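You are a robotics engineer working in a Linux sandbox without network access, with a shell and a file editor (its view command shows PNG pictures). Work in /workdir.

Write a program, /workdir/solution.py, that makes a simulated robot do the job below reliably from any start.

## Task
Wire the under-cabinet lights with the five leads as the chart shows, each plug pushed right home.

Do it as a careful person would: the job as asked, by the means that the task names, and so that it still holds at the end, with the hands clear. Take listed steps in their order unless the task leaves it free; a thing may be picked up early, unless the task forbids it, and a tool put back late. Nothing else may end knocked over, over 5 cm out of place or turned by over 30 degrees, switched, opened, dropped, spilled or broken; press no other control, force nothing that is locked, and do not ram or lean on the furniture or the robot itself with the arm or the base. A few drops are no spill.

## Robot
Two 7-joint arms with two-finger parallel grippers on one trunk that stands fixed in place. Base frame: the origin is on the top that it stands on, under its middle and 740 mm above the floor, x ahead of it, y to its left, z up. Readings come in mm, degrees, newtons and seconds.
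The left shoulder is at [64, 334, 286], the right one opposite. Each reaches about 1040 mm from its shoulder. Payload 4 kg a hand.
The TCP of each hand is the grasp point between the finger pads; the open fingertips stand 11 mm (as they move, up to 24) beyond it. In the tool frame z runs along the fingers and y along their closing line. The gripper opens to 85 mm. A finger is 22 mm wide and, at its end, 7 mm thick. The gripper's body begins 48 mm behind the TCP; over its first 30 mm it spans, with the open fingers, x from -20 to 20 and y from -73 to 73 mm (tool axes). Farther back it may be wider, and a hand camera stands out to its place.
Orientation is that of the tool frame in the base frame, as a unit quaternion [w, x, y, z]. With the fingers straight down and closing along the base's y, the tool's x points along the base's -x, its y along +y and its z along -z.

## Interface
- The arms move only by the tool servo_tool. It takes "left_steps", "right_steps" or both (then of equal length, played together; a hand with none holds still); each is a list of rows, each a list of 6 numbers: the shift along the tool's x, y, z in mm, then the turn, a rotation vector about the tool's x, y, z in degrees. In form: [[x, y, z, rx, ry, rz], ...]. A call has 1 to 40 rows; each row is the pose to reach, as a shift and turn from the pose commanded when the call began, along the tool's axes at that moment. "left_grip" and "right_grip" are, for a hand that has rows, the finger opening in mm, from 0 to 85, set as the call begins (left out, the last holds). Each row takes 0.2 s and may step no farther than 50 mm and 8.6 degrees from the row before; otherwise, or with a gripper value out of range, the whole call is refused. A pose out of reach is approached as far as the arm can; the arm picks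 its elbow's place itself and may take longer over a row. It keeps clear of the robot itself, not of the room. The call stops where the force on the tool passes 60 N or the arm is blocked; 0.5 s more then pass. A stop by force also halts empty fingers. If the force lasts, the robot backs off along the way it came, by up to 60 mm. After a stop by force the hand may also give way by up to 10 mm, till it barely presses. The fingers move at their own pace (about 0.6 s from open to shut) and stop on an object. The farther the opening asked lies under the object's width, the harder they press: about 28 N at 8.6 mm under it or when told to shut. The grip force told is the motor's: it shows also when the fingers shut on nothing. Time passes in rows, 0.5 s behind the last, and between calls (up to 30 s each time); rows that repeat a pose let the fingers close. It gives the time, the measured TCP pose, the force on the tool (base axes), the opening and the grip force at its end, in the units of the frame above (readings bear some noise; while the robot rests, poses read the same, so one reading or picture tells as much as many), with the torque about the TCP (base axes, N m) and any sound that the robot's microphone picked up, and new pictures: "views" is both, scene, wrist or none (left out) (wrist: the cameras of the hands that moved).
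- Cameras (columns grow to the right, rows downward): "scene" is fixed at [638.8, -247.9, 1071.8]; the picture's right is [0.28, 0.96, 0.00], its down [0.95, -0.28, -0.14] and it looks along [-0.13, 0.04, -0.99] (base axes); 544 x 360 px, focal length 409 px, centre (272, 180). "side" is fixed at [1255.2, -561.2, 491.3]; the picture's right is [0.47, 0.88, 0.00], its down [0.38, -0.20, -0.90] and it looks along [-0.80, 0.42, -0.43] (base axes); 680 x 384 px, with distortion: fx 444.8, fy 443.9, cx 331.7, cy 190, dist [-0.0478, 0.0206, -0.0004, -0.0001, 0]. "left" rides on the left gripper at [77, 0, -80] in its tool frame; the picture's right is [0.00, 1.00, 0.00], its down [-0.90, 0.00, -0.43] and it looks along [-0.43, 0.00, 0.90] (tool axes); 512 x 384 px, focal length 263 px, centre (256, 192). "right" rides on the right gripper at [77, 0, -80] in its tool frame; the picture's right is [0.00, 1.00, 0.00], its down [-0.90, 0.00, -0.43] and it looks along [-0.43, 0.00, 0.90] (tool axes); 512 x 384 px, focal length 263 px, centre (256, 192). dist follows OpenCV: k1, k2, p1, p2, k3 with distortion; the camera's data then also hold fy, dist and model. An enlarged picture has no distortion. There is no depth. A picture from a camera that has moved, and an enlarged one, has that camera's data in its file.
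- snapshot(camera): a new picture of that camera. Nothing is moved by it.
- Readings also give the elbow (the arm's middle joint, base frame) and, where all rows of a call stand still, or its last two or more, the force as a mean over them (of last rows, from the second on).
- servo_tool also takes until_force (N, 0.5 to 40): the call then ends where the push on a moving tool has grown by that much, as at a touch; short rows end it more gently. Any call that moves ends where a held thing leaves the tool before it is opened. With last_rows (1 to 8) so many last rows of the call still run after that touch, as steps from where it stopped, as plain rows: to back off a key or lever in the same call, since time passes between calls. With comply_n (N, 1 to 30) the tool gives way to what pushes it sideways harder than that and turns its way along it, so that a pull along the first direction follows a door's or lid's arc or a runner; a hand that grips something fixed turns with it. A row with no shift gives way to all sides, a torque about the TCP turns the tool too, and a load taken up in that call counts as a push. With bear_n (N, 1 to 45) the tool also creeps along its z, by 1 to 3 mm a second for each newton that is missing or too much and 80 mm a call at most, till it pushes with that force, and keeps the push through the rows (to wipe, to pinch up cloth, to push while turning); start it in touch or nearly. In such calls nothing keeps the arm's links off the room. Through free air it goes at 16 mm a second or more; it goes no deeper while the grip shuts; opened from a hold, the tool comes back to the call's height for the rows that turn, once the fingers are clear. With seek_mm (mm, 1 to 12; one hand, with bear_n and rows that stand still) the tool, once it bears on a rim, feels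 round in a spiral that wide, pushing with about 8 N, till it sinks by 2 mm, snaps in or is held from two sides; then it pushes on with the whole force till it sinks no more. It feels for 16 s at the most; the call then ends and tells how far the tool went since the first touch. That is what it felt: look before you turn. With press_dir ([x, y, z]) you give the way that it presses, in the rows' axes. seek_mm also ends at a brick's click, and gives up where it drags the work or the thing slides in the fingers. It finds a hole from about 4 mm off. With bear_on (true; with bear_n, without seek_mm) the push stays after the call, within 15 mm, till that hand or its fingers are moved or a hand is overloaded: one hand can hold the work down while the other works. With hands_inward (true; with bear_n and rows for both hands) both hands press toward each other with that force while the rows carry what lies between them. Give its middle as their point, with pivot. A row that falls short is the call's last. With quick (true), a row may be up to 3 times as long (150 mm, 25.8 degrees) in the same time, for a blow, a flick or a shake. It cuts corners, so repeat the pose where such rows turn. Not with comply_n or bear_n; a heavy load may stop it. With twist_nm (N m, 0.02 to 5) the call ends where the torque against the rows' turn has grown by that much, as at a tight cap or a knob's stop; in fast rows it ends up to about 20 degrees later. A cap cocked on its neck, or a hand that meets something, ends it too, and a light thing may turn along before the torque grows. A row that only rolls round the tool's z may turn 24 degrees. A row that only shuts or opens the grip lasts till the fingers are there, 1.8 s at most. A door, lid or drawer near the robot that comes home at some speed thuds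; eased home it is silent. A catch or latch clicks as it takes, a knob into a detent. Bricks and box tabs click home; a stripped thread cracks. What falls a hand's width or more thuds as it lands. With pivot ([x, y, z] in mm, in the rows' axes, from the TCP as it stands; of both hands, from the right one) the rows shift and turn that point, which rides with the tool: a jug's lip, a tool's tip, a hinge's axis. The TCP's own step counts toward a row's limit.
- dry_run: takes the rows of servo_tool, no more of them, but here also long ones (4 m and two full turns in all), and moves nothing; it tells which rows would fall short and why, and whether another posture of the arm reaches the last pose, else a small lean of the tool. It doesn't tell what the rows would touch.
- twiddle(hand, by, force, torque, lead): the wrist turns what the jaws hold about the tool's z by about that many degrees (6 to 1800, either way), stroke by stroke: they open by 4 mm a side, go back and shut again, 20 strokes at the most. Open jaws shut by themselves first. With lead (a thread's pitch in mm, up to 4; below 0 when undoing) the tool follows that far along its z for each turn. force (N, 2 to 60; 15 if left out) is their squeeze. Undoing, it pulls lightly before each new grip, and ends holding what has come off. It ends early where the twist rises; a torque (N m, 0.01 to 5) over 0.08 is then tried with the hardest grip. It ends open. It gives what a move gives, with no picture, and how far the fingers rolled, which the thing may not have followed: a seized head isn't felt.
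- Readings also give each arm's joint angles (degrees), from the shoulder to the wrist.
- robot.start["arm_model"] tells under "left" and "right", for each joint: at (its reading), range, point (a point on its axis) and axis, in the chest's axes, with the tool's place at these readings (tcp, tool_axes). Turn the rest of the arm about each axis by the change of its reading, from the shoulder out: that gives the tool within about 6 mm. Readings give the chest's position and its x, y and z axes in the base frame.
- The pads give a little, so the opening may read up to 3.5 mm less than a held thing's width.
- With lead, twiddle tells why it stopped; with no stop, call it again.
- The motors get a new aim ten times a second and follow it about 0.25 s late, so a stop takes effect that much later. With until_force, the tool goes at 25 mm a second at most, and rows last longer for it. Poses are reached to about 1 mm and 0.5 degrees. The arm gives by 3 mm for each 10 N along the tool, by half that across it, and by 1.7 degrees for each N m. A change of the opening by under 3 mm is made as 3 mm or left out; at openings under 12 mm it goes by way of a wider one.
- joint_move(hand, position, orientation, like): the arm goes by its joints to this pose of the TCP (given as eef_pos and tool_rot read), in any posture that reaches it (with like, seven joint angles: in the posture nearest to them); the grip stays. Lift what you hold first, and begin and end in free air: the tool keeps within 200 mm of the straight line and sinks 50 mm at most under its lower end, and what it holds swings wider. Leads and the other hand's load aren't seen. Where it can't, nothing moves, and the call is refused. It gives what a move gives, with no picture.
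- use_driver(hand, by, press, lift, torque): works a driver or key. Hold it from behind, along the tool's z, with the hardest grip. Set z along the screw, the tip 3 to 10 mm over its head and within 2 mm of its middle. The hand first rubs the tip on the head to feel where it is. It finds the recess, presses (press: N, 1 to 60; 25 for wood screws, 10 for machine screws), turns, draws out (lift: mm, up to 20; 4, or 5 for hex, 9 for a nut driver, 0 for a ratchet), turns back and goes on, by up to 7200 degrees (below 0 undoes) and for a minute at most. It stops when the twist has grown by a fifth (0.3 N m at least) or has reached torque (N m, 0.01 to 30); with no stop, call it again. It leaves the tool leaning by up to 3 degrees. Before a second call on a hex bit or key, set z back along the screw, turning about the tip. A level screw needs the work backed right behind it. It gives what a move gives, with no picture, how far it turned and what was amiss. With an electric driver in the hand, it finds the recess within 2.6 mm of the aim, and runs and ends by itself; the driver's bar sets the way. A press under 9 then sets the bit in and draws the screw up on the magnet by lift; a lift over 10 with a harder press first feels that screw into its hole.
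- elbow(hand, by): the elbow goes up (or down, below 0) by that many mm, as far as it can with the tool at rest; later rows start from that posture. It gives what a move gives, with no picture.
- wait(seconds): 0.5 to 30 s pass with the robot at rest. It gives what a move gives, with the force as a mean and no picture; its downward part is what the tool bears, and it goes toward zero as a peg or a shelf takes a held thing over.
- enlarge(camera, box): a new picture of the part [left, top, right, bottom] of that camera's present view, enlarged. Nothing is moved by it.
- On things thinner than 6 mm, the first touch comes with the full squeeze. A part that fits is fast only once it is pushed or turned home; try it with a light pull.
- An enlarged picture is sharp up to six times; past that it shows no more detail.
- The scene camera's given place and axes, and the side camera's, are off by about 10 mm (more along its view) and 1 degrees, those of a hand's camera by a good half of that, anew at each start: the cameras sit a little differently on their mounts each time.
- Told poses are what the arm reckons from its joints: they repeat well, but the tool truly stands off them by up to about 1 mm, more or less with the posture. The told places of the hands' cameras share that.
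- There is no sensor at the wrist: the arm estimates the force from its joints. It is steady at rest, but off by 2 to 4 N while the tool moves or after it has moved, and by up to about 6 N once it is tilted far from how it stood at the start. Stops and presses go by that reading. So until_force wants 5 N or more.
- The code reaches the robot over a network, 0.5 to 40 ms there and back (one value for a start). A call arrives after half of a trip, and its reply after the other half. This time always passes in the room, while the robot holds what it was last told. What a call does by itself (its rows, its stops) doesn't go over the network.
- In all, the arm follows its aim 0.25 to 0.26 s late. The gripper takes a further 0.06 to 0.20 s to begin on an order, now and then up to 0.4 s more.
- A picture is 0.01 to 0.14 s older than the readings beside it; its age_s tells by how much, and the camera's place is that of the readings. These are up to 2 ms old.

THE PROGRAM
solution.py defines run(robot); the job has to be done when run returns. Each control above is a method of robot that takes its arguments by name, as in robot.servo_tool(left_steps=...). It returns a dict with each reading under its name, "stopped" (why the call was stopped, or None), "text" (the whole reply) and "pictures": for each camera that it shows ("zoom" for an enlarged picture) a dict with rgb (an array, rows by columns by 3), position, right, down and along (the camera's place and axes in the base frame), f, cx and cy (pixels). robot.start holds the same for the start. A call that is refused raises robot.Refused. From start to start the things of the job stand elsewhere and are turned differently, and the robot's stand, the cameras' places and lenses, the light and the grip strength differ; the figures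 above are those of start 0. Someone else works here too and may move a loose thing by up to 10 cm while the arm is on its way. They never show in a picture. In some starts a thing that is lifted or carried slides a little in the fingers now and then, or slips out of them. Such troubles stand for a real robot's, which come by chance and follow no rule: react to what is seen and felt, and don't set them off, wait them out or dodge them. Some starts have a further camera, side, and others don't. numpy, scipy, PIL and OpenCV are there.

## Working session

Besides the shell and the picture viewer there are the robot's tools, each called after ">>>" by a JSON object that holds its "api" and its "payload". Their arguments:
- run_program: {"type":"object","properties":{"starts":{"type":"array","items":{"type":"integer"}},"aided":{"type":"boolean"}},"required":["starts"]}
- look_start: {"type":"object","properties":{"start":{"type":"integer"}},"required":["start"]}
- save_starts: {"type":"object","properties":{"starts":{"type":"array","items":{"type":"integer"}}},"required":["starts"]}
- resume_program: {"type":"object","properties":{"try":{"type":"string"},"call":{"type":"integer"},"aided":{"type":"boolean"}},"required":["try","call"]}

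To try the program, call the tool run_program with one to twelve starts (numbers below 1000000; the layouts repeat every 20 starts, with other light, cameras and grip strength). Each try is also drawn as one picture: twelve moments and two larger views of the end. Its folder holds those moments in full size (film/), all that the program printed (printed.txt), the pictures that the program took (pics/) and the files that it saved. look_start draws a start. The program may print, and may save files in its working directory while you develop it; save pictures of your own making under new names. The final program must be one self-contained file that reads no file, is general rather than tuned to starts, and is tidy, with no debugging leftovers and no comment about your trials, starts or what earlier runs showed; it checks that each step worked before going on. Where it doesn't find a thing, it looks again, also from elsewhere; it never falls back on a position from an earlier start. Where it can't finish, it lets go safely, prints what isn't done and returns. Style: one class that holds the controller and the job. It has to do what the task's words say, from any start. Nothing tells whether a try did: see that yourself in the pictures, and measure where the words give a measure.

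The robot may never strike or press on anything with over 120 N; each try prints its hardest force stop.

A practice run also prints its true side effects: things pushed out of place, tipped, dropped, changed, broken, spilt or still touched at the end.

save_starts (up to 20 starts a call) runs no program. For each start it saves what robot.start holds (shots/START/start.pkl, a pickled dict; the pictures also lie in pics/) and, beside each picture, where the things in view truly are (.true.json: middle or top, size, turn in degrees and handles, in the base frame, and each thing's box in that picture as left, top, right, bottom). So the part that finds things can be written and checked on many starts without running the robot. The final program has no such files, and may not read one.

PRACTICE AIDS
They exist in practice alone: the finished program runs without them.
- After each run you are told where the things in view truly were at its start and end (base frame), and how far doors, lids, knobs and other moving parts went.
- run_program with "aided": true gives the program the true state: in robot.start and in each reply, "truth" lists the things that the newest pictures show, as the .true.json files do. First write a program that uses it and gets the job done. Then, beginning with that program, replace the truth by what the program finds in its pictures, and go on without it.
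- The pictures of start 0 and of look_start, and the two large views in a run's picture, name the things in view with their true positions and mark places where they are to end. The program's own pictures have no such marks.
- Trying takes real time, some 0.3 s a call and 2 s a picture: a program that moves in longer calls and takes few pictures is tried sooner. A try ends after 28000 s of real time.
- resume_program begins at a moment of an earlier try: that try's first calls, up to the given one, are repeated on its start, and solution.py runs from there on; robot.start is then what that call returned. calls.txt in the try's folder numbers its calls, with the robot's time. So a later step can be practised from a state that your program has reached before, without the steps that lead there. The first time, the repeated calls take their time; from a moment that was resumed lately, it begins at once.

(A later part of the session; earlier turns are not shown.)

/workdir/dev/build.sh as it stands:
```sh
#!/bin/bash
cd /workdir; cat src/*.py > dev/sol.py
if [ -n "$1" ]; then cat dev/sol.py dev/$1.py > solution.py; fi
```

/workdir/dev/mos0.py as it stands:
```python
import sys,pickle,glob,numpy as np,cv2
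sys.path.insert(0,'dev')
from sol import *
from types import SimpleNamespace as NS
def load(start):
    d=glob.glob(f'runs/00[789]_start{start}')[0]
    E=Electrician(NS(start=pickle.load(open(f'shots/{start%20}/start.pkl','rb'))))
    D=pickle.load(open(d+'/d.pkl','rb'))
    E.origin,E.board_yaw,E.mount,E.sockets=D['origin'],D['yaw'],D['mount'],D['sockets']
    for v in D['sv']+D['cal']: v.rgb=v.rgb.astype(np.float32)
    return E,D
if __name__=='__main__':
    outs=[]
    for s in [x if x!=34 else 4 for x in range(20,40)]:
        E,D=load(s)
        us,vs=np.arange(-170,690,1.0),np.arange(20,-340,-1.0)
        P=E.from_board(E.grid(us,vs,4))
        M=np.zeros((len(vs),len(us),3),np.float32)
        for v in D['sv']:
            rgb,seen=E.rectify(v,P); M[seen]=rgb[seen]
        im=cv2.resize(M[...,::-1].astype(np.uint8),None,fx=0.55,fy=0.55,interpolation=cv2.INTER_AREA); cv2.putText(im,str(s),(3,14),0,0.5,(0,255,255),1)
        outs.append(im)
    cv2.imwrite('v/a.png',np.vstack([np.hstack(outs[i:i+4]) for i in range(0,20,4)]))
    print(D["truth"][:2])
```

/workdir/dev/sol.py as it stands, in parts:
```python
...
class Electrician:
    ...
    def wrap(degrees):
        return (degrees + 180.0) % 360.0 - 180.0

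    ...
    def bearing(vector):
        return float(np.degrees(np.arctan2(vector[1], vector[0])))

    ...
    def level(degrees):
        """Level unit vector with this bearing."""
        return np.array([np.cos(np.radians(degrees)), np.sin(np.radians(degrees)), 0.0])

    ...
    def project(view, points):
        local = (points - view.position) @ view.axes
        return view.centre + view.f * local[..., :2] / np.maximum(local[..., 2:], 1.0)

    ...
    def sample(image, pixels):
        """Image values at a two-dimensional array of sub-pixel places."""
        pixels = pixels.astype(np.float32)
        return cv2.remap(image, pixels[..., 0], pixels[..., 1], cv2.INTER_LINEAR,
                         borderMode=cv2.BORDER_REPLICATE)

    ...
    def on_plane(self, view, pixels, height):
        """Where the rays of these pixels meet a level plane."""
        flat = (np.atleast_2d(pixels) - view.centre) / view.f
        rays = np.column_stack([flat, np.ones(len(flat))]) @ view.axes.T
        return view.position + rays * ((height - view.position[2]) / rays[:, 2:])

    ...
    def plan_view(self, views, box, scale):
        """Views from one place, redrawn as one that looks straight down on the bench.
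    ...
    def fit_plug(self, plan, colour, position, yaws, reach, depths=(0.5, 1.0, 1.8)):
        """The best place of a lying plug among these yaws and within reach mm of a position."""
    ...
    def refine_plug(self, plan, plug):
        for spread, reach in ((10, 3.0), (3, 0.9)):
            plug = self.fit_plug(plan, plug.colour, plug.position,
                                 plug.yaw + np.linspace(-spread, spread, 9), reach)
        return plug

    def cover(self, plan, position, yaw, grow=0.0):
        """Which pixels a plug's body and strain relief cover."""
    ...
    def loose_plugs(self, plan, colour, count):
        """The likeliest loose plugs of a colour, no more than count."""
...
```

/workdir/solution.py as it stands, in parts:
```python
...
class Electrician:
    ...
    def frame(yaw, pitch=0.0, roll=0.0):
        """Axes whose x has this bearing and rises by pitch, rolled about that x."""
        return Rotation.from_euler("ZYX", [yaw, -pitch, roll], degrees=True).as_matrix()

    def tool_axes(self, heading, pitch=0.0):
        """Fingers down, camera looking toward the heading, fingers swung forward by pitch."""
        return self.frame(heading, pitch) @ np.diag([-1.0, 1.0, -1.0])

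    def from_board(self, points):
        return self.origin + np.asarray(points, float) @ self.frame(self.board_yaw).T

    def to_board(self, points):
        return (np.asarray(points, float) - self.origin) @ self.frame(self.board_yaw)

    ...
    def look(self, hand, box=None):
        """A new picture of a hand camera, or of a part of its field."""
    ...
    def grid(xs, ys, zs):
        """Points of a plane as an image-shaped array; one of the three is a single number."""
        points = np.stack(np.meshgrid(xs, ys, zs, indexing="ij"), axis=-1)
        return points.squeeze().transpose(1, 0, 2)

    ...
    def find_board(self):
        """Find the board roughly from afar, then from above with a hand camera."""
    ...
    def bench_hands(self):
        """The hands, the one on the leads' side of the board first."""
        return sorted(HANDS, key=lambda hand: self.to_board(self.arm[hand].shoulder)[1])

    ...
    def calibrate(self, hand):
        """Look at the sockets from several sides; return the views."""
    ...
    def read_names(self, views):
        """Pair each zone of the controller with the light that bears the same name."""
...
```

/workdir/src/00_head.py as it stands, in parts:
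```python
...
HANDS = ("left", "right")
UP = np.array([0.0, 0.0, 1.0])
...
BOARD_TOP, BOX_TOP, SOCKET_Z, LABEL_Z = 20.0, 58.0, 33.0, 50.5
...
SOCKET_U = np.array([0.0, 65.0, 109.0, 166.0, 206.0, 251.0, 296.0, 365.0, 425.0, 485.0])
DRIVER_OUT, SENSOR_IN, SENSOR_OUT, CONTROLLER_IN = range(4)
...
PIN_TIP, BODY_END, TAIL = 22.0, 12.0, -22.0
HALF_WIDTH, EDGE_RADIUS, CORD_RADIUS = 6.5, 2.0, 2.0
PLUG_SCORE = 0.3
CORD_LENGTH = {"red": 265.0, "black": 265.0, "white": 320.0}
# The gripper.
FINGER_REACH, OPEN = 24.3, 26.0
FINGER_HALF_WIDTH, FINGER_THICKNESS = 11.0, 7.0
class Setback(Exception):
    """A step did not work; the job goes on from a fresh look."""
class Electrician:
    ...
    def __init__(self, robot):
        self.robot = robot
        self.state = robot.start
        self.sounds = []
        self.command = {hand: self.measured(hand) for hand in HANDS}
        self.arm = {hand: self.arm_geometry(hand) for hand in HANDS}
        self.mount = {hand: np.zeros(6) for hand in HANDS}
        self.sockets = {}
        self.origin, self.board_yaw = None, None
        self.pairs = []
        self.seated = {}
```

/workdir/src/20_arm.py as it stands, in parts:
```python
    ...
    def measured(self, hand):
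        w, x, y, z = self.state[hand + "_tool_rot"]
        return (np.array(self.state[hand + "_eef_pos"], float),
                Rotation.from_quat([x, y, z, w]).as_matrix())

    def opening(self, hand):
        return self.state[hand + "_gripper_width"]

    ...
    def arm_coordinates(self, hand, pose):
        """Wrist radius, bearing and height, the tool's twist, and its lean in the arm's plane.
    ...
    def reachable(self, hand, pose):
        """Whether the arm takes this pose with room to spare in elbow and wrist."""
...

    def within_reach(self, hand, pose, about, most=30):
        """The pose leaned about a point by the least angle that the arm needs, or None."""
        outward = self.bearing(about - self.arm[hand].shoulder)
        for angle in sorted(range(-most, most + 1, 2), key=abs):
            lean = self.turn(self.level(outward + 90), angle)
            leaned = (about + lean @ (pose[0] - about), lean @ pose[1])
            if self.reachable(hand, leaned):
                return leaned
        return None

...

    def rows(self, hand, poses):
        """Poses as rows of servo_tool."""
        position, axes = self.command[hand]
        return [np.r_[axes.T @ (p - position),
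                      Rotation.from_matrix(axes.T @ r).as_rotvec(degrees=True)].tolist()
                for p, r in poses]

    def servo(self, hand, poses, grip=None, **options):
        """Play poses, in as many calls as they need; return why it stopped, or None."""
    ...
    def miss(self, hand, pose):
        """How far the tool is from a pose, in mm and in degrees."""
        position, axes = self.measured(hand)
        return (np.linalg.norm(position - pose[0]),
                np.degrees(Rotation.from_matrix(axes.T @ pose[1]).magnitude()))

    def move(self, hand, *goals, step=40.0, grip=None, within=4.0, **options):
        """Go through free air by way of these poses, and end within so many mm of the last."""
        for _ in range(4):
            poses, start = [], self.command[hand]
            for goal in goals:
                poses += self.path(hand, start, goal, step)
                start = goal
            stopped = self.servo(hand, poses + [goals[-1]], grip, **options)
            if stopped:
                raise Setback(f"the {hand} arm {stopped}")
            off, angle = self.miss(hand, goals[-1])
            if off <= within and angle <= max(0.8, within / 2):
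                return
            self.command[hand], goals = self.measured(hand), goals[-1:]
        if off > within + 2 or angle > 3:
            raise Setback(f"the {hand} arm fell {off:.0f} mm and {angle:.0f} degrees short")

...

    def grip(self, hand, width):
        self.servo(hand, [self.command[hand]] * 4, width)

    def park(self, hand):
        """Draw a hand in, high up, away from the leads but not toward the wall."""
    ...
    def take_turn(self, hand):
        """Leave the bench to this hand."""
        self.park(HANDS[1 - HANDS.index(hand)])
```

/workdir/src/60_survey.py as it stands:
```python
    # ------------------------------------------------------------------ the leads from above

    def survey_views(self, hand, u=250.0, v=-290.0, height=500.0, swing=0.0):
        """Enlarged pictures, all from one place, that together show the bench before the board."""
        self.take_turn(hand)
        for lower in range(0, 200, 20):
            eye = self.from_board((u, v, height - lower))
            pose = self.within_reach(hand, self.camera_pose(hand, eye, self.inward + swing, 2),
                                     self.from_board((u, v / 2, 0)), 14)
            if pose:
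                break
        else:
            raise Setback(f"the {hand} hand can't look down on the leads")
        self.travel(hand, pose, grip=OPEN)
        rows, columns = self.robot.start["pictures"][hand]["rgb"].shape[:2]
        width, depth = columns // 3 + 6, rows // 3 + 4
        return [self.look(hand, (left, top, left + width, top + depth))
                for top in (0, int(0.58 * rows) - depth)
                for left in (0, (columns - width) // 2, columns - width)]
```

```bash
cd /workdir; cat > src/55_cords.py <<'E'
    # ------------------------------------------------------------------ cords in pictures

    def cord_evidence(self, plan, colour, plugs):
        """From 0 to 1 for each pixel: whether the middle of a cord of this colour may lie there."""
        tint = {name: cv2.GaussianBlur(image, (0, 0), 1.3 / plan.scale)
                for name, image in plan.tint.items()}
        evidence = np.clip(tint.pop(colour) / 0.8, 0, 1)
        evidence = np.maximum.reduce([evidence, *(0.6 * image for image in tint.values())])
        evidence[~plan.shown] = 0.6
        for plug in plugs:
            evidence[self.cover(plan, plug.position, plug.yaw)] = 0.5
        return evidence

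    def cord_start(self, plan, plug):
        """The pixel where a plug's cord begins, and the angle at which it runs in the picture."""
        tail, onward = self.project(plan, plug.position + np.outer((TAIL, TAIL - 5), self.level(plug.yaw)))
        return np.r_[tail, np.radians(self.bearing(onward - tail))]

    def follow_cord(self, plan, evidence, plug, others):
        """Beam search for the smoothest cord of the right length from a plug to each other one.

        Returns {index in others: (cost, pixels along the cord)}.
        """
        stride, length = 4.0, CORD_LENGTH[plug.colour]
        bends = np.radians([0, -3, 3, -7, 7, -12, 12, -19, 19])
        ends = np.array([self.cord_start(plan, other) for other in others])
        states, costs = self.cord_start(plan, plug)[None], np.zeros(1)
        trail, best = [(states, None)], {}
        for count in range(1, int(1.15 * length / stride)):
            parents = np.repeat(np.arange(len(states)), len(bends))
            bend = np.tile(bends, len(states))
            angle = states[parents, 2] + bend
            step = stride / plan.scale * np.column_stack([np.cos(angle), np.sin(angle)])
            spots = states[parents, :2] + step
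            seen = self.sample(evidence, np.stack([spots, spots - step / 2])).mean(axis=0)
            costs = costs[parents] + 3.0 * (1 - seen) ** 1.5 + 0.5 * (bend / np.radians(12)) ** 2
            order = np.argsort(costs)
            order = order[costs[order] < costs.min() + 30]
            cells = np.round(np.column_stack([spots * plan.scale / 1.5, angle / 0.1])[order]).astype(int)
            _, first = np.unique(cells @ (1, 4096, 4096 ** 2), return_index=True)
            keep = order[np.sort(first)[:2000]]
            states, costs = np.column_stack([spots, angle])[keep], costs[keep]
            trail.append((states, parents[keep]))
            stretch = count * stride / length - 1
            for k, end in enumerate(ends if stretch > -0.3 else ()):
                gap = np.linalg.norm(states[:, :2] - end[:2], axis=1) * plan.scale
                kink = self.wrap(np.degrees(states[:, 2] - end[2]) + 180)
                total = costs + (gap / 2.5) ** 2 + (kink / 20) ** 2 + 12 * np.log1p((stretch / 0.05) ** 2)
                if total.min() < best.get(k, (CORD_COST,))[0]:
                    best[k] = (total.min(), count, total.argmin())
        cords = {}
        for k, (cost, count, index) in best.items():
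            pixels = []
            for states, parents in trail[count::-1]:
                pixels.append(states[index, :2])
                index = parents[index] if parents is not None else None
            cords[k] = (float(cost), np.array(pixels[::-1]))
        return cords

    @classmethod
    def matchings(cls, items):
        """Every way to pair these off."""
        if len(items) < 2:
            yield []
            return
        for k in range(1, len(items)):
            for rest in cls.matchings(items[1:k] + items[k + 1:]):
                yield [(items[0], items[k]), *rest]

    def link_plugs(self, plan, colour, plugs):
        """Give each plug of a colour its partner and cord; return by how much that is the best way."""
        ends = [plug for plug in plugs if plug.colour == colour]
        evidence = self.cord_evidence(plan, colour, plugs)
        cords = {}
        for i, plug in enumerate(ends):
            others = [k for k in range(len(ends)) if k != i]
            found = self.follow_cord(plan, evidence, plug, [ends[k] for k in others])
            for k, (cost, pixels) in found.items():
                if cost < cords.get((i, others[k]), (np.inf,))[0]:
                    cords[i, others[k]], cords[others[k], i] = (cost, pixels), (cost, pixels[::-1])
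        ranked = sorted((sum(cords.get(pair, (CORD_COST,))[0] for pair in matching), matching)
                        for matching in self.matchings(list(range(len(ends)))))
        for i, k in ranked[0][1]:
            for a, b in ((i, k), (k, i)):
                ends[a].partner = ends[b]
                ends[a].cost = cords.get((a, b), (CORD_COST,))[0]
                ends[a].cord = self.on_plane(plan, cords[a, b][1], CORD_RADIUS) if (a, b) in cords else None
        return ranked[1][0] - ranked[0][0] if len(ranked) > 1 else np.inf

E
sed -i 's/^PLUG_SCORE = 0.3/PLUG_SCORE, CORD_COST = 0.38, 150.0/; s/^CORD_LENGTH = .*/CORD_LENGTH = {"red": 290.0, "black": 290.0, "white": 340.0}/' src/00_head.py
cat > dev/t_cords.py <<'E'
from mos0 import *
import time
outs=[];L={c:[] for c in ('red','black','white')}
for s in [x for x in range(20,40) if x!=34]:
    E,D=load(s); t=time.time()
    plan=E.plan_view(D['sv'],(-200,760,-400,40),1.0)
    T=[x for x in D['truth2'] if 'plug' in x['name']]
    P=[p for c,n in (('red',2),('black',2),('white',6)) for p in E.loose_plugs(plan,c,n)]
    m=[E.link_plugs(plan,c,P) for c in ('red','black','white')]
    idx=lambda p:int(np.argmin([np.linalg.norm(x['centre']-p.position) for x in T]))
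    ok=all(idx(p)//2==idx(p.partner)//2 for p in P)
    ln=lambda p:0 if p.cord is None else 4*(len(p.cord)-1)
    for p in P: L[p.colour].append(ln(p))
    print(s,round(time.time()-t,1),ok,'margin',round(m[2]),sorted({(p.colour[0],round(p.cost),ln(p)) for p in P}))
print({c:np.median(l) for c,l in L.items()})
E
dev/build.sh; python3 dev/t_cords.py
```

```text
20 2.8 True margin 34 [('b', 12, 284), ('r', 11, 280), ('w', 11, 332), ('w', 13, 332)]
21 2.8 True margin 17 [('b', 11, 284), ('r', 8, 284), ('w', 9, 336), ('w', 10, 332), ('w', 10, 336)]
22 2.7 True margin 277 [('b', 12, 284), ('r', 11, 284), ('w', 10, 336), ('w', 13, 336)]
23 2.8 True margin 192 [('b', 12, 284), ('r', 13, 280), ('w', 10, 336), ('w', 12, 336)]
24 2.6 True margin 23 [('b', 9, 284), ('r', 11, 284), ('w', 10, 336), ('w', 11, 336)]
25 2.6 True margin 3 [('b', 12, 284), ('r', 15, 276), ('w', 10, 336), ('w', 11, 336)]
26 2.6 True margin 275 [('b', 11, 284), ('r', 13, 280), ('w', 10, 332), ('w', 11, 336), ('w', 14, 332)]
27 2.7 True margin 5 [('b', 13, 284), ('r', 13, 280), ('w', 10, 332), ('w', 11, 336), ('w', 12, 332)]
28 2.7 True margin 278 [('b', 11, 284), ('r', 12, 280), ('w', 11, 332), ('w', 11, 336)]
29 2.8 True margin 230 [('b', 11, 284), ('r', 12, 280), ('w', 10, 336), ('w', 11, 336), ('w', 13, 332)]
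30 2.7 True margin 278 [('b', 12, 284), ('r', 14, 280), ('w', 10, 332), ('w', 12, 332)]
31 2.7 True margin 149 [('b', 23, 280), ('r', 14, 280), ('w', 10, 332), ('w', 13, 332), ('w', 24, 336)]
32 2.7 True margin 17 [('b', 12, 284), ('r', 13, 280), ('w', 10, 332), ('w', 10, 336), ('w', 11, 336)]
33 2.7 True margin 276 [('b', 14, 284), ('r', 12, 280), ('w', 10, 332), ('w', 11, 336), ('w', 13, 336)]
35 2.8 True margin 280 [('b', 15, 284), ('r', 12, 284), ('w', 9, 336), ('w', 10, 332), ('w', 10, 336)]
36 2.7 True margin 139 [('b', 13, 280), ('r', 11, 280), ('w', 10, 332), ('w', 11, 332)]
37 2.7 True margin 146 [('b', 13, 284), ('r', 12, 280), ('w', 9, 336), ('w', 10, 336), ('w', 11, 332)]
38 2.8 True margin 278 [('b', 11, 284), ('r', 13, 280), ('w', 10, 336), ('w', 12, 336)]
39 2.8 True margin 19 [('b', 21, 284), ('r', 13, 280), ('w', 9, 336), ('w', 11, 336)]
{'red': np.float64(280.0), 'black': np.float64(284.0), 'white': np.float64(336.0)}
```

```bash
cd /workdir; python3 - <<'E'
p='/workdir/src/00_head.py'; s=open(p).read()
s=s.replace('CORD_LENGTH = {"red": 290.0, "black": 290.0, "white": 340.0}','CORD_LENGTH = {"red": 282.0, "black": 282.0, "white": 334.0}\nBENCH = (-200.0, 760.0, -400.0, 40.0)')
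s=s.replace("FINGER_REACH, OPEN = 24.3, 26.0","FINGER_REACH, OPEN = 24.3, 23.0\nGRIP_Z, HIGH_GRIP_Z, GRIP_BEHIND, HOVER_Z, CARRY_Z = 26.0, 29.3, 3.0, 88.0, 54.0")
s=s.replace("        self.seated = {}\n","        self.seated = {}\n        self.plan, self.plugs = None, []\n")
open(p,'w').write(s)
p='/workdir/src/20_arm.py'; s=open(p).read()
old=s[s.index("    def within_reach"):s.index("    def rows(")]
new='''    def within_reach(self, hand, pose, about, most=30, axis=None):
        """The pose leaned about a point by the least angle that the arm needs, or None."""
        if axis is None:
            axis = self.level(self.bearing(about - self.arm[hand].shoulder) + 90)
        for angle in sorted(range(-most, most + 1, 2), key=abs):
            lean = self.turn(axis, angle)
            leaned = (about + lean @ (pose[0] - about), lean @ pose[1])
            if self.reachable(hand, leaned):
                return leaned
        return None

    def path(self, hand, start, goal, step, straight=False):
        """Poses from start to goal that keep off the wrist's stop.

        They swing round the shoulder, unless the way is to be straight.
        """
        a, b = self.arm_coordinates(hand, start), self.arm_coordinates(hand, goal)
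        if start is self.command[hand]:
            joint = self.state[hand + "_joint angles"][6]
            by_joint = 180.0 + self.arm[hand].roll_sign * joint
            a[3] = by_joint + self.wrap(a[3] - by_joint)
        shoulder = self.arm[hand].shoulder
        first, last = (np.array([np.hypot(p[0], p[1]), self.bearing(p), p[2]])
                       for p in (start[0] - shoulder, goal[0] - shoulder))
        length = np.linalg.norm((last - first) * (1, np.radians(max(first[0], last[0])), 1))
        spin = (abs(b[1] + b[3] - a[1] - a[3]) + np.linalg.norm(b[4:] - a[4:])
                + 0.5 * abs(b[1] - a[1]) * (np.linalg.norm([a[4:], b[4:]]) > 2))
        count = int(max(1, np.ceil(length / step), np.ceil(spin / 7.5)))
        poses = []
        for t in np.arange(1, count) / count:
            _, plane, _, twist, *lean = a + t * (b - a)
            lean = Rotation.from_rotvec(self.frame(plane) @ np.radians([*lean, 0.0]))
            radius, azimuth, height = first + t * (last - first)
            position = (start[0] + t * (goal[0] - start[0]) if straight
                        else shoulder + radius * self.level(azimuth) + height * UP)
            poses.append((position, lean.as_matrix() @ self.tool_axes(plane + twist)))
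        return poses + [goal]

    def route(self, hand, goals, step, straight=False):
        """Poses from the present one by way of these."""
        starts = [self.command[hand], *goals]
        return [pose for start, goal in zip(starts, goals)
                for pose in self.path(hand, start, goal, step, straight)]

'''
s=s.replace(old,new)
old=s[s.index("    def move("):s.index("    def grip(")]
new='''    def move(self, hand, *goals, step=40.0, straight=False, grip=None, within=None, **options):
        """Go through free air by way of these poses, and end within so many mm of the last."""
        for _ in range(4):
            poses = self.route(hand, goals, step, straight) + [goals[-1]]
            stopped = self.servo(hand, poses, grip, **options)
            if stopped:
                raise Setback(f"the {hand} arm {stopped}")
            off, angle = self.miss(hand, goals[-1])
            if off <= (within or 4.0) and angle <= max(0.8, (within or 4.0) / 2):
                return
            if off > 4 or angle > 3:
                self.command[hand] = self.measured(hand)
            goals = goals[-1:]
        if within and (off > within + 1.5 or angle > 2.5):
            raise Setback(f"the {hand} arm fell {off:.0f} mm and {angle:.0f} degrees short")

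    def travel(self, hand, goal, grip=None, clearance=120.0, within=None):
        """Take an empty hand to a pose, staying above the board on the way."""
        goals = [(position + UP * (clearance - position[2]), axes)
                 for position, axes in (self.command[hand], goal) if position[2] < clearance]
        self.move(hand, *goals, goal, grip=grip, within=within)

    def feasible(self, hand, goals):
        """Whether the robot itself finds the way through these poses in reach."""
        poses = self.route(hand, goals, 200.0)
        poses = [pose for k, pose in enumerate(poses)
                 if k % 4 == 3 or any(pose is goal for goal in goals)]
        try:
            reply = self.robot.dry_run(**{hand + "_steps": self.rows(hand, poses[:40])})
        except self.robot.Refused:
            return True
        return "fall short" not in reply["text"]

'''
s=s.replace(old,new)
open(p,'w').write(s)
E
cat >> src/60_survey.py <<'E'
    def sockets_for(self, colour):
        return [socket for name, *pair in self.pairs if name == colour for socket in pair]

    def seated_plug(self, socket):
        return SimpleNamespace(colour=self.seated[socket], position=self.seat(socket),
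                               yaw=self.inward, score=1.0, socket=socket)

    def survey(self):
        """Find all plugs and link them by their cords, looking from elsewhere if need be."""
        hand = self.bench_hands()[0]
        for u, v, height, swing in ((250, -290, 500, 0), (400, -260, 440, 0), (100, -260, 440, 0),
                                    (300, -330, 420, 15)):
            plan = self.plan_view(self.survey_views(hand, u, v, height, swing), BENCH, 1.0)
            plugs = [self.seated_plug(socket) for socket in self.seated]
            for colour in CORD_LENGTH:
                count = sum(socket not in self.seated for socket in self.sockets_for(colour))
                plugs += self.loose_plugs(plan, colour, count)
            if len(plugs) == len(SOCKET_U):
                self.margin = min(self.link_plugs(plan, colour, plugs) for colour in CORD_LENGTH)
                self.plan, self.plugs = plan, plugs
                return
        raise Setback("not all plugs are to be seen")

E
cat > src/70_hands.py <<'E'
    # ------------------------------------------------------------------ handling a plug

    def grasp_pose(self, hand, position, yaw, flip, most=0, height=GRIP_Z):
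        """The tool pose that takes a lying plug, leaning by no more than most, or None."""
        point = (position - GRIP_BEHIND * self.level(yaw)) * (1, 1, 0)
        upright = (point + UP * height, self.tool_axes(yaw + 180 * flip))
        pose = self.within_reach(hand, upright, point + UP * HALF_WIDTH, most)
        if pose is None:
            return None
        sag = np.abs(pose[1][2, :2]) @ (FINGER_HALF_WIDTH - 2, OPEN / 2 + FINGER_THICKNESS - 2)
        return pose[0] - pose[1][:, 2] * sag, pose[1]

    @staticmethod
    def hold_of(pose, position, axes):
        """A plug's pose in the tool frame."""
        return pose[1].T @ (position - pose[0]), pose[1].T @ axes

    def holding(self, hold, position, yaw):
        """The tool pose that keeps a held plug level at this place."""
        axes = self.frame(yaw) @ hold[1].T
        return position - axes @ hold[0], axes

    def home_pose(self, hand, hold, socket):
        """The tool pose with the held plug home in a socket, rolled as the arm needs, or None."""
        seat = self.seat(socket, hand)
        return self.within_reach(hand, self.holding(hold, seat, self.inward), seat, 16,
                                 self.level(self.inward))

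    @staticmethod
    def shifted(pose, shift):
        return pose[0] + shift, pose[1]

    def backed(self, pose, distance):
        """The pose drawn back along its fingers."""
        return self.shifted(pose, -distance * pose[1][:, 2])

    def close_view(self, hand, position):
        """A fine plan view round a place that the hand hovers over."""
        u, v, _ = self.to_board(position)
        return self.plan_view([self.look_at(hand, position, 2.2)], (u - 70, u + 70, v - 70, v + 70), 0.33)

    def look_closely(self, hand, plug, flip, most):
        """Hover over a plug and find it exactly: returns it and the view."""
        for _ in range(2):
            pose = self.grasp_pose(hand, plug.position, plug.yaw, flip, most)
            if pose is None:
                break
            self.travel(hand, self.backed(pose, HOVER_Z - GRIP_Z), grip=OPEN, clearance=HOVER_Z, within=4.0)
            plan = self.close_view(hand, plug.position)
            seen = self.fit_plug(plan, plug.colour, plug.position, plug.yaw + np.arange(-16, 17, 8),
                                 9.0, (1.2, 2.4))
            seen = self.refine_plug(plan, seen)
            if seen.score < PLUG_SCORE:
                raise Setback(f"the {plug.colour} plug is no longer where it was")
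            if np.linalg.norm(seen.position - plug.position) < 8:
                return seen, plan
            plug = seen
        raise Setback(f"the {plug.colour} plug is not in reach")

    def clutter(self, plan, plug, margin=1.5):
        """Square millimetres of other things where the fingers come down beside a plug."""
        along = np.arange(-FINGER_HALF_WIDTH - margin, FINGER_HALF_WIDTH + margin) - GRIP_BEHIND
        side = np.arange(HALF_WIDTH, OPEN / 2 + FINGER_THICKNESS + margin)
        points = self.grid(along, np.r_[-side, side], CORD_RADIUS - HALF_WIDTH)
        things = np.maximum.reduce(list(plan.tint.values())) > 0.6
        things &= plan.bench & ~self.cover(plan, plug.position, plug.yaw, 2.0)
        pixels = self.project(plan, plug.position + points @ self.frame(plug.yaw).T)
        return float(self.sample(things.astype(np.float32), pixels).sum())

    def pick(self, hand, plug, flip, most=0):
        """Take a lying plug and lift it; returns its pose in the tool frame."""
        plug, plan = self.look_closely(hand, plug, flip, most + 2)
        height = HIGH_GRIP_Z if self.clutter(plan, plug) > 8 else GRIP_Z
        pose = self.grasp_pose(hand, plug.position, plug.yaw, flip, most + 2, height)
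        if pose is None:
            raise Setback(f"the {plug.colour} plug is not in reach")
        self.move(hand, self.backed(pose, 20), step=25, straight=True, within=1.5)
        self.move(hand, pose, step=5, straight=True, within=1.5, until_force=9)
        self.grip(hand, 0)
        if abs(self.opening(hand) - 2 * HALF_WIDTH) > 1.5:
            raise Setback(f"the fingers shut on {self.opening(hand):.0f} mm, not on a plug")
        position, axes = self.hold_of(self.measured(hand), plug.position, self.frame(plug.yaw))
        pitch = np.degrees(np.arcsin(axes[2, 0]))
        axes = self.tool_axes(0).T @ self.frame(180 * flip, -pitch)
        hold = position * (1, 0, 1), axes
        self.move(hand, self.shifted(pose, UP * (CARRY_Z - HALF_WIDTH)), step=12, straight=True)
        return hold

    def let_go(self, hand):
        """Open the fingers where they are, and draw them out upward."""
        self.command[hand] = self.measured(hand)
        self.servo(hand, [self.command[hand]] * 2)
        self.grip(hand, OPEN)
        self.move(hand, self.backed(self.command[hand], 45), step=15, straight=True)

    def push(self, hand, pose, force):
        """Push along the socket toward a pose till the force grows by so much; tell if it snapped."""
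        self.sounds = []
        self.servo(hand, self.route(hand, [pose], 2.0, True) + [pose] * 2, until_force=force)
        return any("snap" in sound or "click" in sound for sound in self.sounds)

    def insert(self, hand, hold, socket):
        """Bring the held plug before a socket and push it home."""
        inward = self.level(self.inward)
        home = self.home_pose(hand, hold, socket)
        if home is None:
            raise Setback("the socket is out of reach")
        pin = PIN_TIP - BODY_END
        before = self.shifted(home, -(pin + 5) * inward)
        self.move(hand, self.shifted(home, -(pin + 16) * inward + UP * (CARRY_Z - SOCKET_Z)),
                  step=20, straight=True)
        self.move(hand, before, step=8, straight=True, within=0.8)
        self.before_push(hand, hold, socket)
        for force in (8, 16, 16):
            if self.push(hand, self.shifted(home, 14 * inward), force):
                return
        raise Setback("the plug does not go home")

    def before_push(self, hand, hold, socket):
        pass

    def put_down(self, hand, hold, position, yaw):
        pose = self.within_reach(hand, self.holding(hold, position + UP * 0.5, yaw), position, 10,
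                                 self.level(yaw))
        self.move(hand, self.shifted(pose, UP * (CARRY_Z - HALF_WIDTH)), step=20, straight=True)
        self.servo(hand, self.route(hand, [pose], 6.0, True), until_force=8)
        self.let_go(hand)

E
cat > src/80_job.py <<'E'
    # ------------------------------------------------------------------ the job

    def loop_of(self, colour, first, second):
        """Roughly where a lead's cord lies between two sockets, as points on the bench."""
        span = abs(SOCKET_U[second] - SOCKET_U[first])
        depth = (CORD_LENGTH[colour] - span) / 2 + 0.2 * span
        angles = np.linspace(0, np.pi, 40)
        u = np.mean(SOCKET_U[[first, second]]) + max(span, 75) / 2 * np.cos(angles)
        v = TAIL - BODY_END - depth * np.sin(angles).clip(0) ** 0.7
        return self.from_board(np.column_stack([u, v, 0 * u]))

    def tasks(self):
        """What might be done next, as (cost, plug, socket, its turn on the way)."""
        for plug in self.plugs:
            if plug.socket is None and plug.partner.socket is not None:
                pair = next(pair for _, *pair in self.pairs if plug.partner.socket in pair)
                socket = sum(pair) - plug.partner.socket
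                turn = self.wrap(self.inward - plug.yaw)
                if plug.partner.cord is not None:
                    runs = np.diff(plug.partner.cord, axis=0)
                    swept = np.sum(self.wrap(np.diff([self.bearing(run) for run in runs])))
                    wanted = 180.0 * np.sign(socket - plug.partner.socket) - swept
                    turn += 360 * round((wanted - turn) / 360)
                yield -1000.0, plug, socket, turn
            elif plug.socket is None:
                others = [other for other in self.plugs
                          if other.socket is None and other is not plug and other is not plug.partner]
                for colour, *pair in self.pairs:
                    if colour != plug.colour or any(socket in self.seated for socket in pair):
                        continue
                    loop = self.loop_of(colour, *pair)
                    gaps = [np.linalg.norm((loop - other.position)[:, :2], axis=1).min() for other in others]
                    covering = sum(np.exp(-(gap / 35) ** 2) for gap in gaps)
                    on_left = self.to_board(plug.position)[0] < self.to_board(plug.partner.position)[0]
                    socket, last = sorted(pair, reverse=not on_left)
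                    ways = [np.linalg.norm(self.seat(s) - p.position)
                            for s, p in ((socket, plug), (last, plug.partner))]
                    crossing = np.linalg.norm(self.seat(socket) - plug.partner.position) < ways[0]
                    cost = (0.15 * sum(ways) + 60 * covering + 40 * crossing
                            + min(60, self.clutter(self.plan, plug)))
                    yield cost, plug, socket, self.wrap(self.inward - plug.yaw)

    def lean_of(self, pose):
        return np.degrees(np.arccos(np.clip(-pose[1][2, 2], -1, 1)))

    def ways(self, position, yaw, socket, turn):
        """The ways to put a lying plug into a socket in one go, as (cost, hand, flip, poses)."""
        for hand, flip in itertools.product(self.sockets, (False, True)):
            grasp = self.grasp_pose(hand, position, yaw, flip)
            home = grasp and self.home_pose(hand, self.hold_of(grasp, position, self.frame(yaw)), socket)
            if home:
                a, b = self.arm_coordinates(hand, grasp), self.arm_coordinates(hand, home)
                coiled = abs(b[1] + b[3] - a[1] - a[3] - turn) > 180
                cost = 3 * self.lean_of(home) + 20 * flip + 150 * coiled + 15 * self.bench_hands().index(hand)
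                yield cost, hand, flip, [self.backed(grasp, HOVER_Z), grasp, home]

    def free_spot(self, hand, plug, socket):
        """A clear place nearby from where the plug can go into its socket, as (position, yaw)."""
        things = (np.maximum.reduce(list(self.plan.tint.values())) > 0.6) | ~self.plan.bench
        things &= ~self.cover(self.plan, plug.position, plug.yaw, 3.0)
        room = cv2.distanceTransform((~things).astype(np.uint8), cv2.DIST_L2, 5) * self.plan.scale
        spots = self.from_board(self.grid(np.arange(-60, 560, 10), np.arange(-200, -49, 10), HALF_WIDTH))
        room = self.sample(room, self.project(self.plan, spots * (1, 1, 0))).ravel()
        spots = spots.reshape(-1, 3)
        costs = (0.3 * np.linalg.norm(spots - plug.position, axis=1) - 6 * np.minimum(room, 36)
                 + 0.2 * np.linalg.norm(spots - self.seat(socket), axis=1))
        for spot in spots[np.argsort(costs)]:
            if plug.partner.socket is not None and np.linalg.norm(
                    spot - plug.partner.position) > 0.75 * CORD_LENGTH[plug.colour]:
                continue
            near = [spot + 25 * self.level(a) for a in range(0, 360, 90)]
            if all(self.grasp_pose(hand, p, self.inward, False) or self.grasp_pose(hand, p, self.inward, True)
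                   for p in near) and any(self.ways(spot, self.inward, socket, 0)):
                return spot, self.inward
        return None

    def fetch(self, plug, socket):
        """Lay a plug where it can be taken upright."""
        options = []
        for hand, flip in itertools.product(self.sockets, (False, True)):
            grasp = self.grasp_pose(hand, plug.position, plug.yaw, flip, 30)
            if grasp:
                options.append((self.lean_of(grasp) + 3 * flip, hand, flip, grasp))
        for _, hand, flip, grasp in sorted(options, key=lambda option: option[0]):
            spot = self.free_spot(hand, plug, socket)
            if spot is None:
                continue
            hold = self.hold_of(grasp, plug.position, self.frame(plug.yaw))
            self.take_turn(hand)
            if self.feasible(hand, [self.backed(grasp, HOVER_Z), grasp]):
                hold = self.pick(hand, plug, flip, 30)
                self.put_down(hand, hold, *spot)
                return
        raise Setback(f"a {plug.colour} plug is out of reach")

    def step(self):
        """Look at the bench and put one plug in, or bring it nearer."""
        self.survey()
        options = []
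        for cost, plug, socket, turn in self.tasks():
            options += [(cost + way[0], plug, socket, way[1:])
                        for way in self.ways(plug.position, plug.yaw, socket, turn)]
            options.append((cost + 120, plug, socket, None))
        for _, plug, socket, way in sorted(options, key=lambda option: option[0]):
            if way is None:
                self.fetch(plug, socket)
                return
            hand, flip, poses = way
            self.take_turn(hand)
            if self.feasible(hand, poses):
                hold = self.pick(hand, plug, flip)
                self.insert(hand, hold, socket)
                self.let_go(hand)
                self.seated[socket] = plug.colour
                return

    def prepare(self):
        self.find_board()
        views = [view for hand in reversed(self.bench_hands()) for view in self.calibrate(hand)]
        self.pairs = [("red", DRIVER_OUT, SENSOR_IN), ("black", SENSOR_OUT, CONTROLLER_IN)]
        self.pairs += [("white", *pair) for pair in self.read_names(views)]

    def work(self):
        self.prepare()
        for _ in range(24):
            if len(self.seated) == len(SOCKET_U):
                break
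            try:
                self.step()
            except Setback as setback:
                print(setback)
                for hand in HANDS:
                    if self.measured(hand)[0][2] < 100:
                        self.let_go(hand)
        for hand in HANDS:
            self.park(hand)
E
cat > dev/x_job.py <<'E'

import pickle,copy
class Spy:
    def __init__(s,r): s.r=r; s.start=r.start; s.Refused=r.Refused; s.truth=r.start.get('truth'); s.n=0; s.log=open('log.txt','w')
    def __getattr__(s,name):
        def f(**k):
            o=getattr(s.r,name)(**k); s.n+=1
            if o.get('truth'): s.truth=o['truth']
            ex=[l for l in o['text'].split('\n') if not l.startswith(('left_','right_','chest','right joints','left joints','time'))]
            h='left' if 'left_steps' in k else 'right'
            if name in('servo_tool','dry_run'): print('   #',s.n,name[:5],h,len(k[h+'_steps']),{a:b for a,b in k.items() if 'steps' not in a},o.get(h+'_eef_pos'),o.get(h+'_wrist_force'),o.get(h+'_gripper_width'),ex,file=s.log,flush=True)
            return o
        return f
def slim(v):
    v=copy.copy(v); v.rgb=v.rgb.astype(np.uint8); return v
class Dbg(Electrician):
    def __init__(s,r): super().__init__(r); s.rec=[]
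    def say(s,*a): print(*a,file=s.robot.log,flush=True)
    def tplugs(s): return [t for t in (s.robot.truth or []) if 'plug' in t['name']]
    def near(s,p):
        T=s.tplugs()
        return min(T,key=lambda t:np.linalg.norm(t['centre']-p)) if T else None
    def survey_views(s,*a):
        v=super().survey_views(*a); s.robot.snapshot(camera='scene')
        s.rec.append(dict(kind='survey',views=[slim(x) for x in v],truth=s.robot.truth,seated=dict(s.seated),n=s.robot.n)); return v
    def survey(s):
        super().survey()
        T=s.tplugs(); idx=lambda p:int(np.argmin([np.linalg.norm(x['centre']-p.position) for x in T]))
        ok=len(T)==10 and all(idx(p)//2==idx(p.partner)//2 for p in s.plugs)
        s.say('SURVEY',s.robot.n,'pairs ok',ok,'margin',round(s.margin),'min score',round(min(p.score for p in s.plugs),2),'cost',round(max(p.cost for p in s.plugs)))
    def look_at(s,*a):
        s.lastview=super().look_at(*a); return s.lastview
    def look_closely(s,hand,plug,flip,most):
        p,plan=super().look_closely(hand,plug,flip,most); t=s.near(p.position)
        s.rec.append(dict(kind='hover',view=slim(s.lastview),plug=(p.colour,p.position,p.yaw),truth=t,n=s.robot.n))
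        if t: s.say('HOVER',s.robot.n,hand,p.colour,'flip',flip,'most',most,s.to_board(p.position).round(),round(s.wrap(p.yaw-s.inward)),'score %.2f'%p.score,'err',(s.frame(p.yaw).T@(p.position-t['centre'])).round(1),round(s.wrap(p.yaw-t['yaw']-90)),'tilt',t['tilt'],'clutter',round(s.clutter(plan,p)))
        s.colour=p.colour
        return p,plan
    def inhand(s,hand,hold,tag):
        P,R=s.measured(hand); w=P+R@hold[0]
        v=s.look(hand,(171,160,341,288)); t=s.near(w)
        s.rec.append(dict(kind='hand',tag=tag,view=slim(v),hold=hold,tool=(P,R),truth=t,colour=s.colour,n=s.robot.n))
        if t:
            A=R@hold[1]; s.say('HAND',s.robot.n,tag,'true-model',(A.T@(t['centre']-w)).round(1),'dyaw',round(s.wrap(t['yaw']+90-s.bearing(A[:,0]))),'tilt',t['tilt'],'w',s.opening(hand))
    def pick(s,hand,*a):
        hold=super().pick(hand,*a); s.inhand(hand,hold,'lift'); return hold
    def before_push(s,hand,hold,socket): s.inhand(hand,hold,'pre')
    def push(s,hand,pose,force):
        r=super().push(hand,pose,force); i=s.level(s.inward)
        s.say('PUSH',force,r,'depth %.1f'%((s.measured(hand)[0]-pose[0])@i+24),'F %.1f'%(s.force(hand)@-i)); return r
    def insert(s,hand,hold,socket):
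        s.say('INSERT',socket); super().insert(hand,hold,socket)
    def put_down(s,hand,hold,p,yaw):
        s.say('PUT',s.to_board(p).round()); super().put_down(hand,hold,p,yaw)
    def step(s):
        try: super().step()
        except Setback as e: s.say('SETBACK',e); raise
def run(robot):
    E=Dbg(Spy(robot))
    try: E.work()
    finally: pickle.dump(dict(origin=E.origin,yaw=E.board_yaw,mount=E.mount,sockets=E.sockets,pairs=E.pairs,rec=E.rec),open('d.pkl','wb'))
    print('seated',sorted(E.seated),round(E.state['time']))
E
dev/build.sh x_job; python3 -c "import ast;ast.parse(open('solution.py').read())"
```

```text
(no output)
```

>>> {"api": "run_program", "payload": {"starts": [29], "aided": true}}

```text
start 29: the program ran to its end; ended at 524 s after 428 calls; force stops 2, the hardest at 66 N; side effects: none; picture: runs/010_start29/film.png
truly, at the start (base frame, mm): red lead middle [197.0, -273.0, 3.0]; red plug middle [199.0, -181.0, 7.0], turned -18.0 degrees; red plug middle [249.0, -197.0, 7.0], turned -18.0 degrees; black lead middle [374.0, -288.0, 3.0]; black plug middle [323.0, -212.0, 7.0], turned 17.0 degrees; black plug middle [372.0, -196.0, 7.0], turned 17.0 degrees; white lead middle [521.0, -299.0, 3.0]; white plug middle [495.0, -198.0, 7.0], turned 0.0 degrees; white plug middle [547.0, -199.0, 7.0], turned 0.0 degrees; white lead middle [695.0, -260.0, 3.0]; white plug middle [663.0, -161.0, 7.0], turned 3.0 degrees; white plug middle [715.0, -158.0, 7.0], turned 3.0 degrees; white lead middle [794.0, -285.0, 3.0]; white plug middle [759.0, -186.0, 7.0], turned 5.0 degrees; white plug middle [811.0, -182.0, 7.0], turned 5.0 degrees; wiring chart middle [525.0, 311.0, 133.0], turned -3.0 degrees
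truly, at the end (base frame, mm): red lead middle [197.0, -273.0, 3.0]; red plug middle [199.0, -181.0, 7.0], turned -18.0 degrees; red plug middle [249.0, -197.0, 7.0], turned -18.0 degrees; black lead middle [388.0, -208.0, 18.0]; black plug middle [359.0, -122.0, 33.0], turned 0.0 degrees; black plug middle [416.0, -122.0, 33.0], turned 0.0 degrees; white lead middle [593.0, -248.0, 10.0]; white plug middle [497.0, -195.0, 7.0], turned 32.0 degrees; white plug middle [615.0, -127.0, 33.0], turned 0.0 degrees; white lead middle [695.0, -260.0, 3.0]; white plug middle [663.0, -161.0, 7.0], turned 3.0 degrees; white plug middle [715.0, -158.0, 7.0], turned 3.0 degrees; white lead middle [794.0, -285.0, 3.0]; white plug middle [759.0, -186.0, 7.0], turned 5.0 degrees; white plug middle [811.0, -182.0, 7.0], turned 5.0 degrees; wiring chart middle [525.0, 311.0, 133.0], turned -3.0 degrees
the plug does not go home
the white plug is no longer where it was
the white plug is no longer where it was
the right arm stopped in row 2 (right hand): the force on the tool passed its limit at 66 N (the readings are from after the stop); the commanded pose is now the measured one
the white plug is no longer where it was
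the white plug is no longer where it was
the white plug is no longer where it was
the white plug is no longer where it was
the white plug is no longer where it was
the white plug is no longer where it was
the white plug is no longer where it was
the white plug is no longer where it was
the white plug is no longer where it was
the white plug is no longer where it was
the white plug is no longer where it was
the white plug is no longer where it was
the right arm stopped in row 3 (right hand): the force on the tool changed by as much as was asked; the commanded pose now lies on the row's line, as far along as the tool got
the right arm stopped in row 3 (right hand): the force on the tool passed its limit at 63 N (the readings are from after the stop); the commanded pose is now the measured one
the white plug is no longer where it was
the white plug is no longer where it was
the white plug is no longer where it was
the white plug is no longer where it was
seated [2, 3] 524
```

```bash
cd /workdir; cut -c1-260 runs/010_start29/log.txt | sed -n '20,85p'
```

```text
   # 37 servo right 3 {} [371.5, -199.4, 46.3] [-1.5, -0.2, 0.7] 23.2 []
   # 38 servo right 5 {'until_force': 9} [371.9, -199.3, 26.3] [-0.3, -0.4, 2.8] 23.2 []
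   # 39 servo right 4 {'right_grip': 0.0} [371.9, -199.3, 26.4] [-0.4, -0.5, 3.0] 12.8 []
   # 40 servo right 5 {} [372.8, -199.1, 73.6] [0.0, -0.5, -0.7] 12.8 []
HAND 41 lift true-model [ 0.5 -0.1  0.3] dyaw 0 tilt 90 w 12.8
INSERT 3
   # 42 servo right 5 {} [415.3, -151.3, 74.5] [1.0, -1.6, -0.4] 12.8 []
   # 43 servo right 4 {} [415.5, -139.9, 53.6] [-0.3, -1.5, -0.4] 12.8 []
   # 44 servo right 2 {} [415.5, -139.8, 53.8] [-0.3, -1.5, -0.4] 12.8 []
   # 45 servo right 2 {} [415.5, -139.9, 53.7] [-0.3, -1.4, -0.4] 12.8 []
   # 46 servo right 2 {} [415.5, -139.9, 53.7] [-0.3, -1.4, -0.4] 12.8 []
HAND 47 pre true-model [ 0.1 -0.6  0.2] dyaw 0 tilt 90 w 12.8
   # 48 servo right 17 {'until_force': 8} [415.8, -130.0, 52.9] [-0.7, -1.3, -0.5] 12.8 ["stopped in row 9 (right hand): the force on the tool changed by as much as was asked; the commanded pose now lies on the row's line, as far along as the tool got"]
PUSH 8 False depth 5.5 F 1.3
   # 49 servo right 12 {'until_force': 16} [415.6, -125.5, 52.8] [-0.6, -1.9, -1.9] 12.8 ['heard: snap', "stopped in row 10 (right hand): the force on the tool changed by as much as was asked; the commanded pose now lies on the row's line, as far along as the 
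PUSH 16 True depth 10.0 F 1.9
   # 50 servo right 2 {} [415.9, -125.6, 52.7] [0.7, -1.6, -4.6] 12.8 []
   # 51 servo right 4 {'right_grip': 23.0} [415.5, -124.6, 53.6] [-0.9, -1.2, -1.1] 22.8 []
   # 52 servo right 5 {} [414.8, -125.8, 98.3] [1.1, -0.2, -0.1] 22.8 []
   # 53 servo right 12 {'right_grip': 23.0} [501.8, -322.3, 421.8] [0.2, -1.6, -0.9] 22.8 []
SURVEY 60 pairs ok True margin 220 min score 0.54 cost 16
   # 61 dry_r right 5 {} None None None ['every row is in reach']
   # 62 servo right 12 {'right_grip': 23.0} [325.0, -208.2, 88.1] [-0.4, -1.1, -0.3] 22.8 []
HOVER 63 right black flip False most 2 [ 73. -96.   6.] 45 score 0.85 err [-0.2  0.9 -0.5] 0 tilt 90 clutter 0
   # 64 servo right 3 {} [324.1, -209.6, 46.0] [-0.5, 0.1, 1.0] 22.8 []
   # 65 servo right 2 {} [324.1, -209.4, 46.3] [-0.5, 0.1, 1.0] 22.8 []
   # 66 servo right 2 {} [324.1, -209.4, 46.2] [-0.5, 0.1, 1.0] 22.8 []
   # 67 servo right 2 {} [324.1, -209.4, 46.2] [-0.5, 0.1, 1.0] 22.8 []
   # 68 servo right 5 {'until_force': 9} [324.1, -209.1, 26.4] [-0.3, -0.8, -0.9] 22.8 []
   # 69 servo right 2 {'until_force': 9} [324.3, -209.0, 26.6] [-0.3, -0.9, -0.8] 22.8 []
   # 70 servo right 2 {'until_force': 9} [324.3, -209.0, 26.6] [-0.3, -0.9, -0.9] 22.8 []
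   # 71 servo right 2 {'until_force': 9} [324.2, -209.0, 26.6] [-0.2, -0.9, -0.8] 22.8 []
   # 72 servo right 4 {'right_grip': 0.0} [324.5, -208.9, 26.7] [-1.1, -1.5, -1.6] 13.2 []
   # 73 servo right 5 {} [325.0, -209.2, 74.0] [-0.7, -0.2, -0.3] 13.2 []
HAND 74 lift true-model [-0.6 -0.9  0.2] dyaw 1 tilt 90 w 13.2
INSERT 2
   # 75 servo right 8 {} [358.4, -151.9, 74.9] [-1.4, -0.5, -1.6] 13.2 []
   # 76 servo right 4 {} [358.3, -140.5, 54.2] [0.1, -1.6, -1.9] 13.2 []
   # 77 servo right 2 {} [358.2, -140.8, 54.1] [0.0, -1.5, -1.9] 13.2 []
   # 78 servo right 2 {} [358.2, -140.8, 54.1] [0.0, -1.6, -1.9] 13.2 []
   # 79 servo right 2 {} [358.2, -140.8, 54.1] [0.0, -1.6, -1.9] 13.2 []
HAND 80 pre true-model [-0.3  0.1  0.1] dyaw 1 tilt 91 w 13.2
   # 81 servo right 17 {'until_force': 8} [359.1, -131.2, 53.1] [0.8, 0.4, -4.0] 13.2 ["stopped in row 8 (right hand): the force on the tool changed by as much as was asked; the commanded pose now lies on the row's line, as far along as the tool got"]
PUSH 8 False depth 4.3 F -0.4
   # 82 servo right 12 {'until_force': 16} [359.1, -125.0, 53.2] [0.7, -1.5, -3.8] 12.8 ['heard: snap', "stopped in row 10 (right hand): the force on the tool changed by as much as was asked; the commanded pose now lies on the row's line, as far along as the t
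PUSH 16 True depth 10.5 F 1.5
   # 83 servo right 2 {} [358.8, -125.0, 53.2] [2.5, -2.0, -4.2] 12.8 []
   # 84 servo right 4 {'right_grip': 23.0} [358.8, -125.0, 53.1] [-0.3, -0.8, -0.6] 22.8 []
   # 85 servo right 5 {} [357.7, -126.1, 99.6] [-1.7, -1.3, -1.0] 22.8 []
   # 86 servo right 13 {'right_grip': 23.0} [495.6, -323.4, 423.2] [-1.0, -1.4, -0.8] 22.8 []
   # 87 servo right 2 {'right_grip': 23.0} [499.9, -320.1, 421.4] [-0.5, -2.1, -1.0] 22.8 []
SURVEY 94 pairs ok True margin 231 min score 0.53 cost 25
   # 95 dry_r right 3 {} None None None ['every row is in reach']
   # 96 servo right 11 {'right_grip': 23.0} [548.5, -200.2, 87.2] [1.0, -0.6, 0.0] 22.8 []
HOVER 97 right white flip False most 2 [297. -88.   6.] 0 score 0.88 err [-0.1  0.2 -0.5] 0 tilt 90 clutter 0
   # 98 servo right 3 {} [547.8, -201.3, 45.7] [0.2, -1.2, 2.5] 22.8 []
   # 99 servo right 5 {'until_force': 9} [548.1, -201.3, 25.7] [-1.7, -1.0, 1.0] 22.8 []
   # 100 servo right 2 {'until_force': 9} [548.2, -201.1, 25.9] [-1.7, -1.0, 1.0] 22.8 []
   # 101 servo right 2 {'until_force': 9} [548.1, -201.2, 25.8] [-1.7, -1.0, 1.0] 22.8 []
   # 102 servo right 2 {'until_force': 9} [548.2, -201.1, 25.9] [-1.7, -1.0, 0.9] 22.8 []
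   # 103 servo right 4 {'right_grip': 0.0} [548.1, -201.2, 25.9] [-1.7, -1.0, 0.9] 12.8 []
   # 104 servo right 5 {} [547.8, -201.4, 73.8] [-2.0, -0.3, -0.8] 12.8 []
HAND 105 lift true-model [ 0.3 -0.2 -0.4] dyaw 0 tilt 90 w 12.8
INSERT 7
   # 106 servo right 6 {} [615.2, -149.5, 73.2] [0.2, -0.5, -1.5] 12.8 []
   # 107 servo right 4 {} [616.2, -138.7, 51.8] [-0.5, 0.6, -0.8] 12.8 []
```

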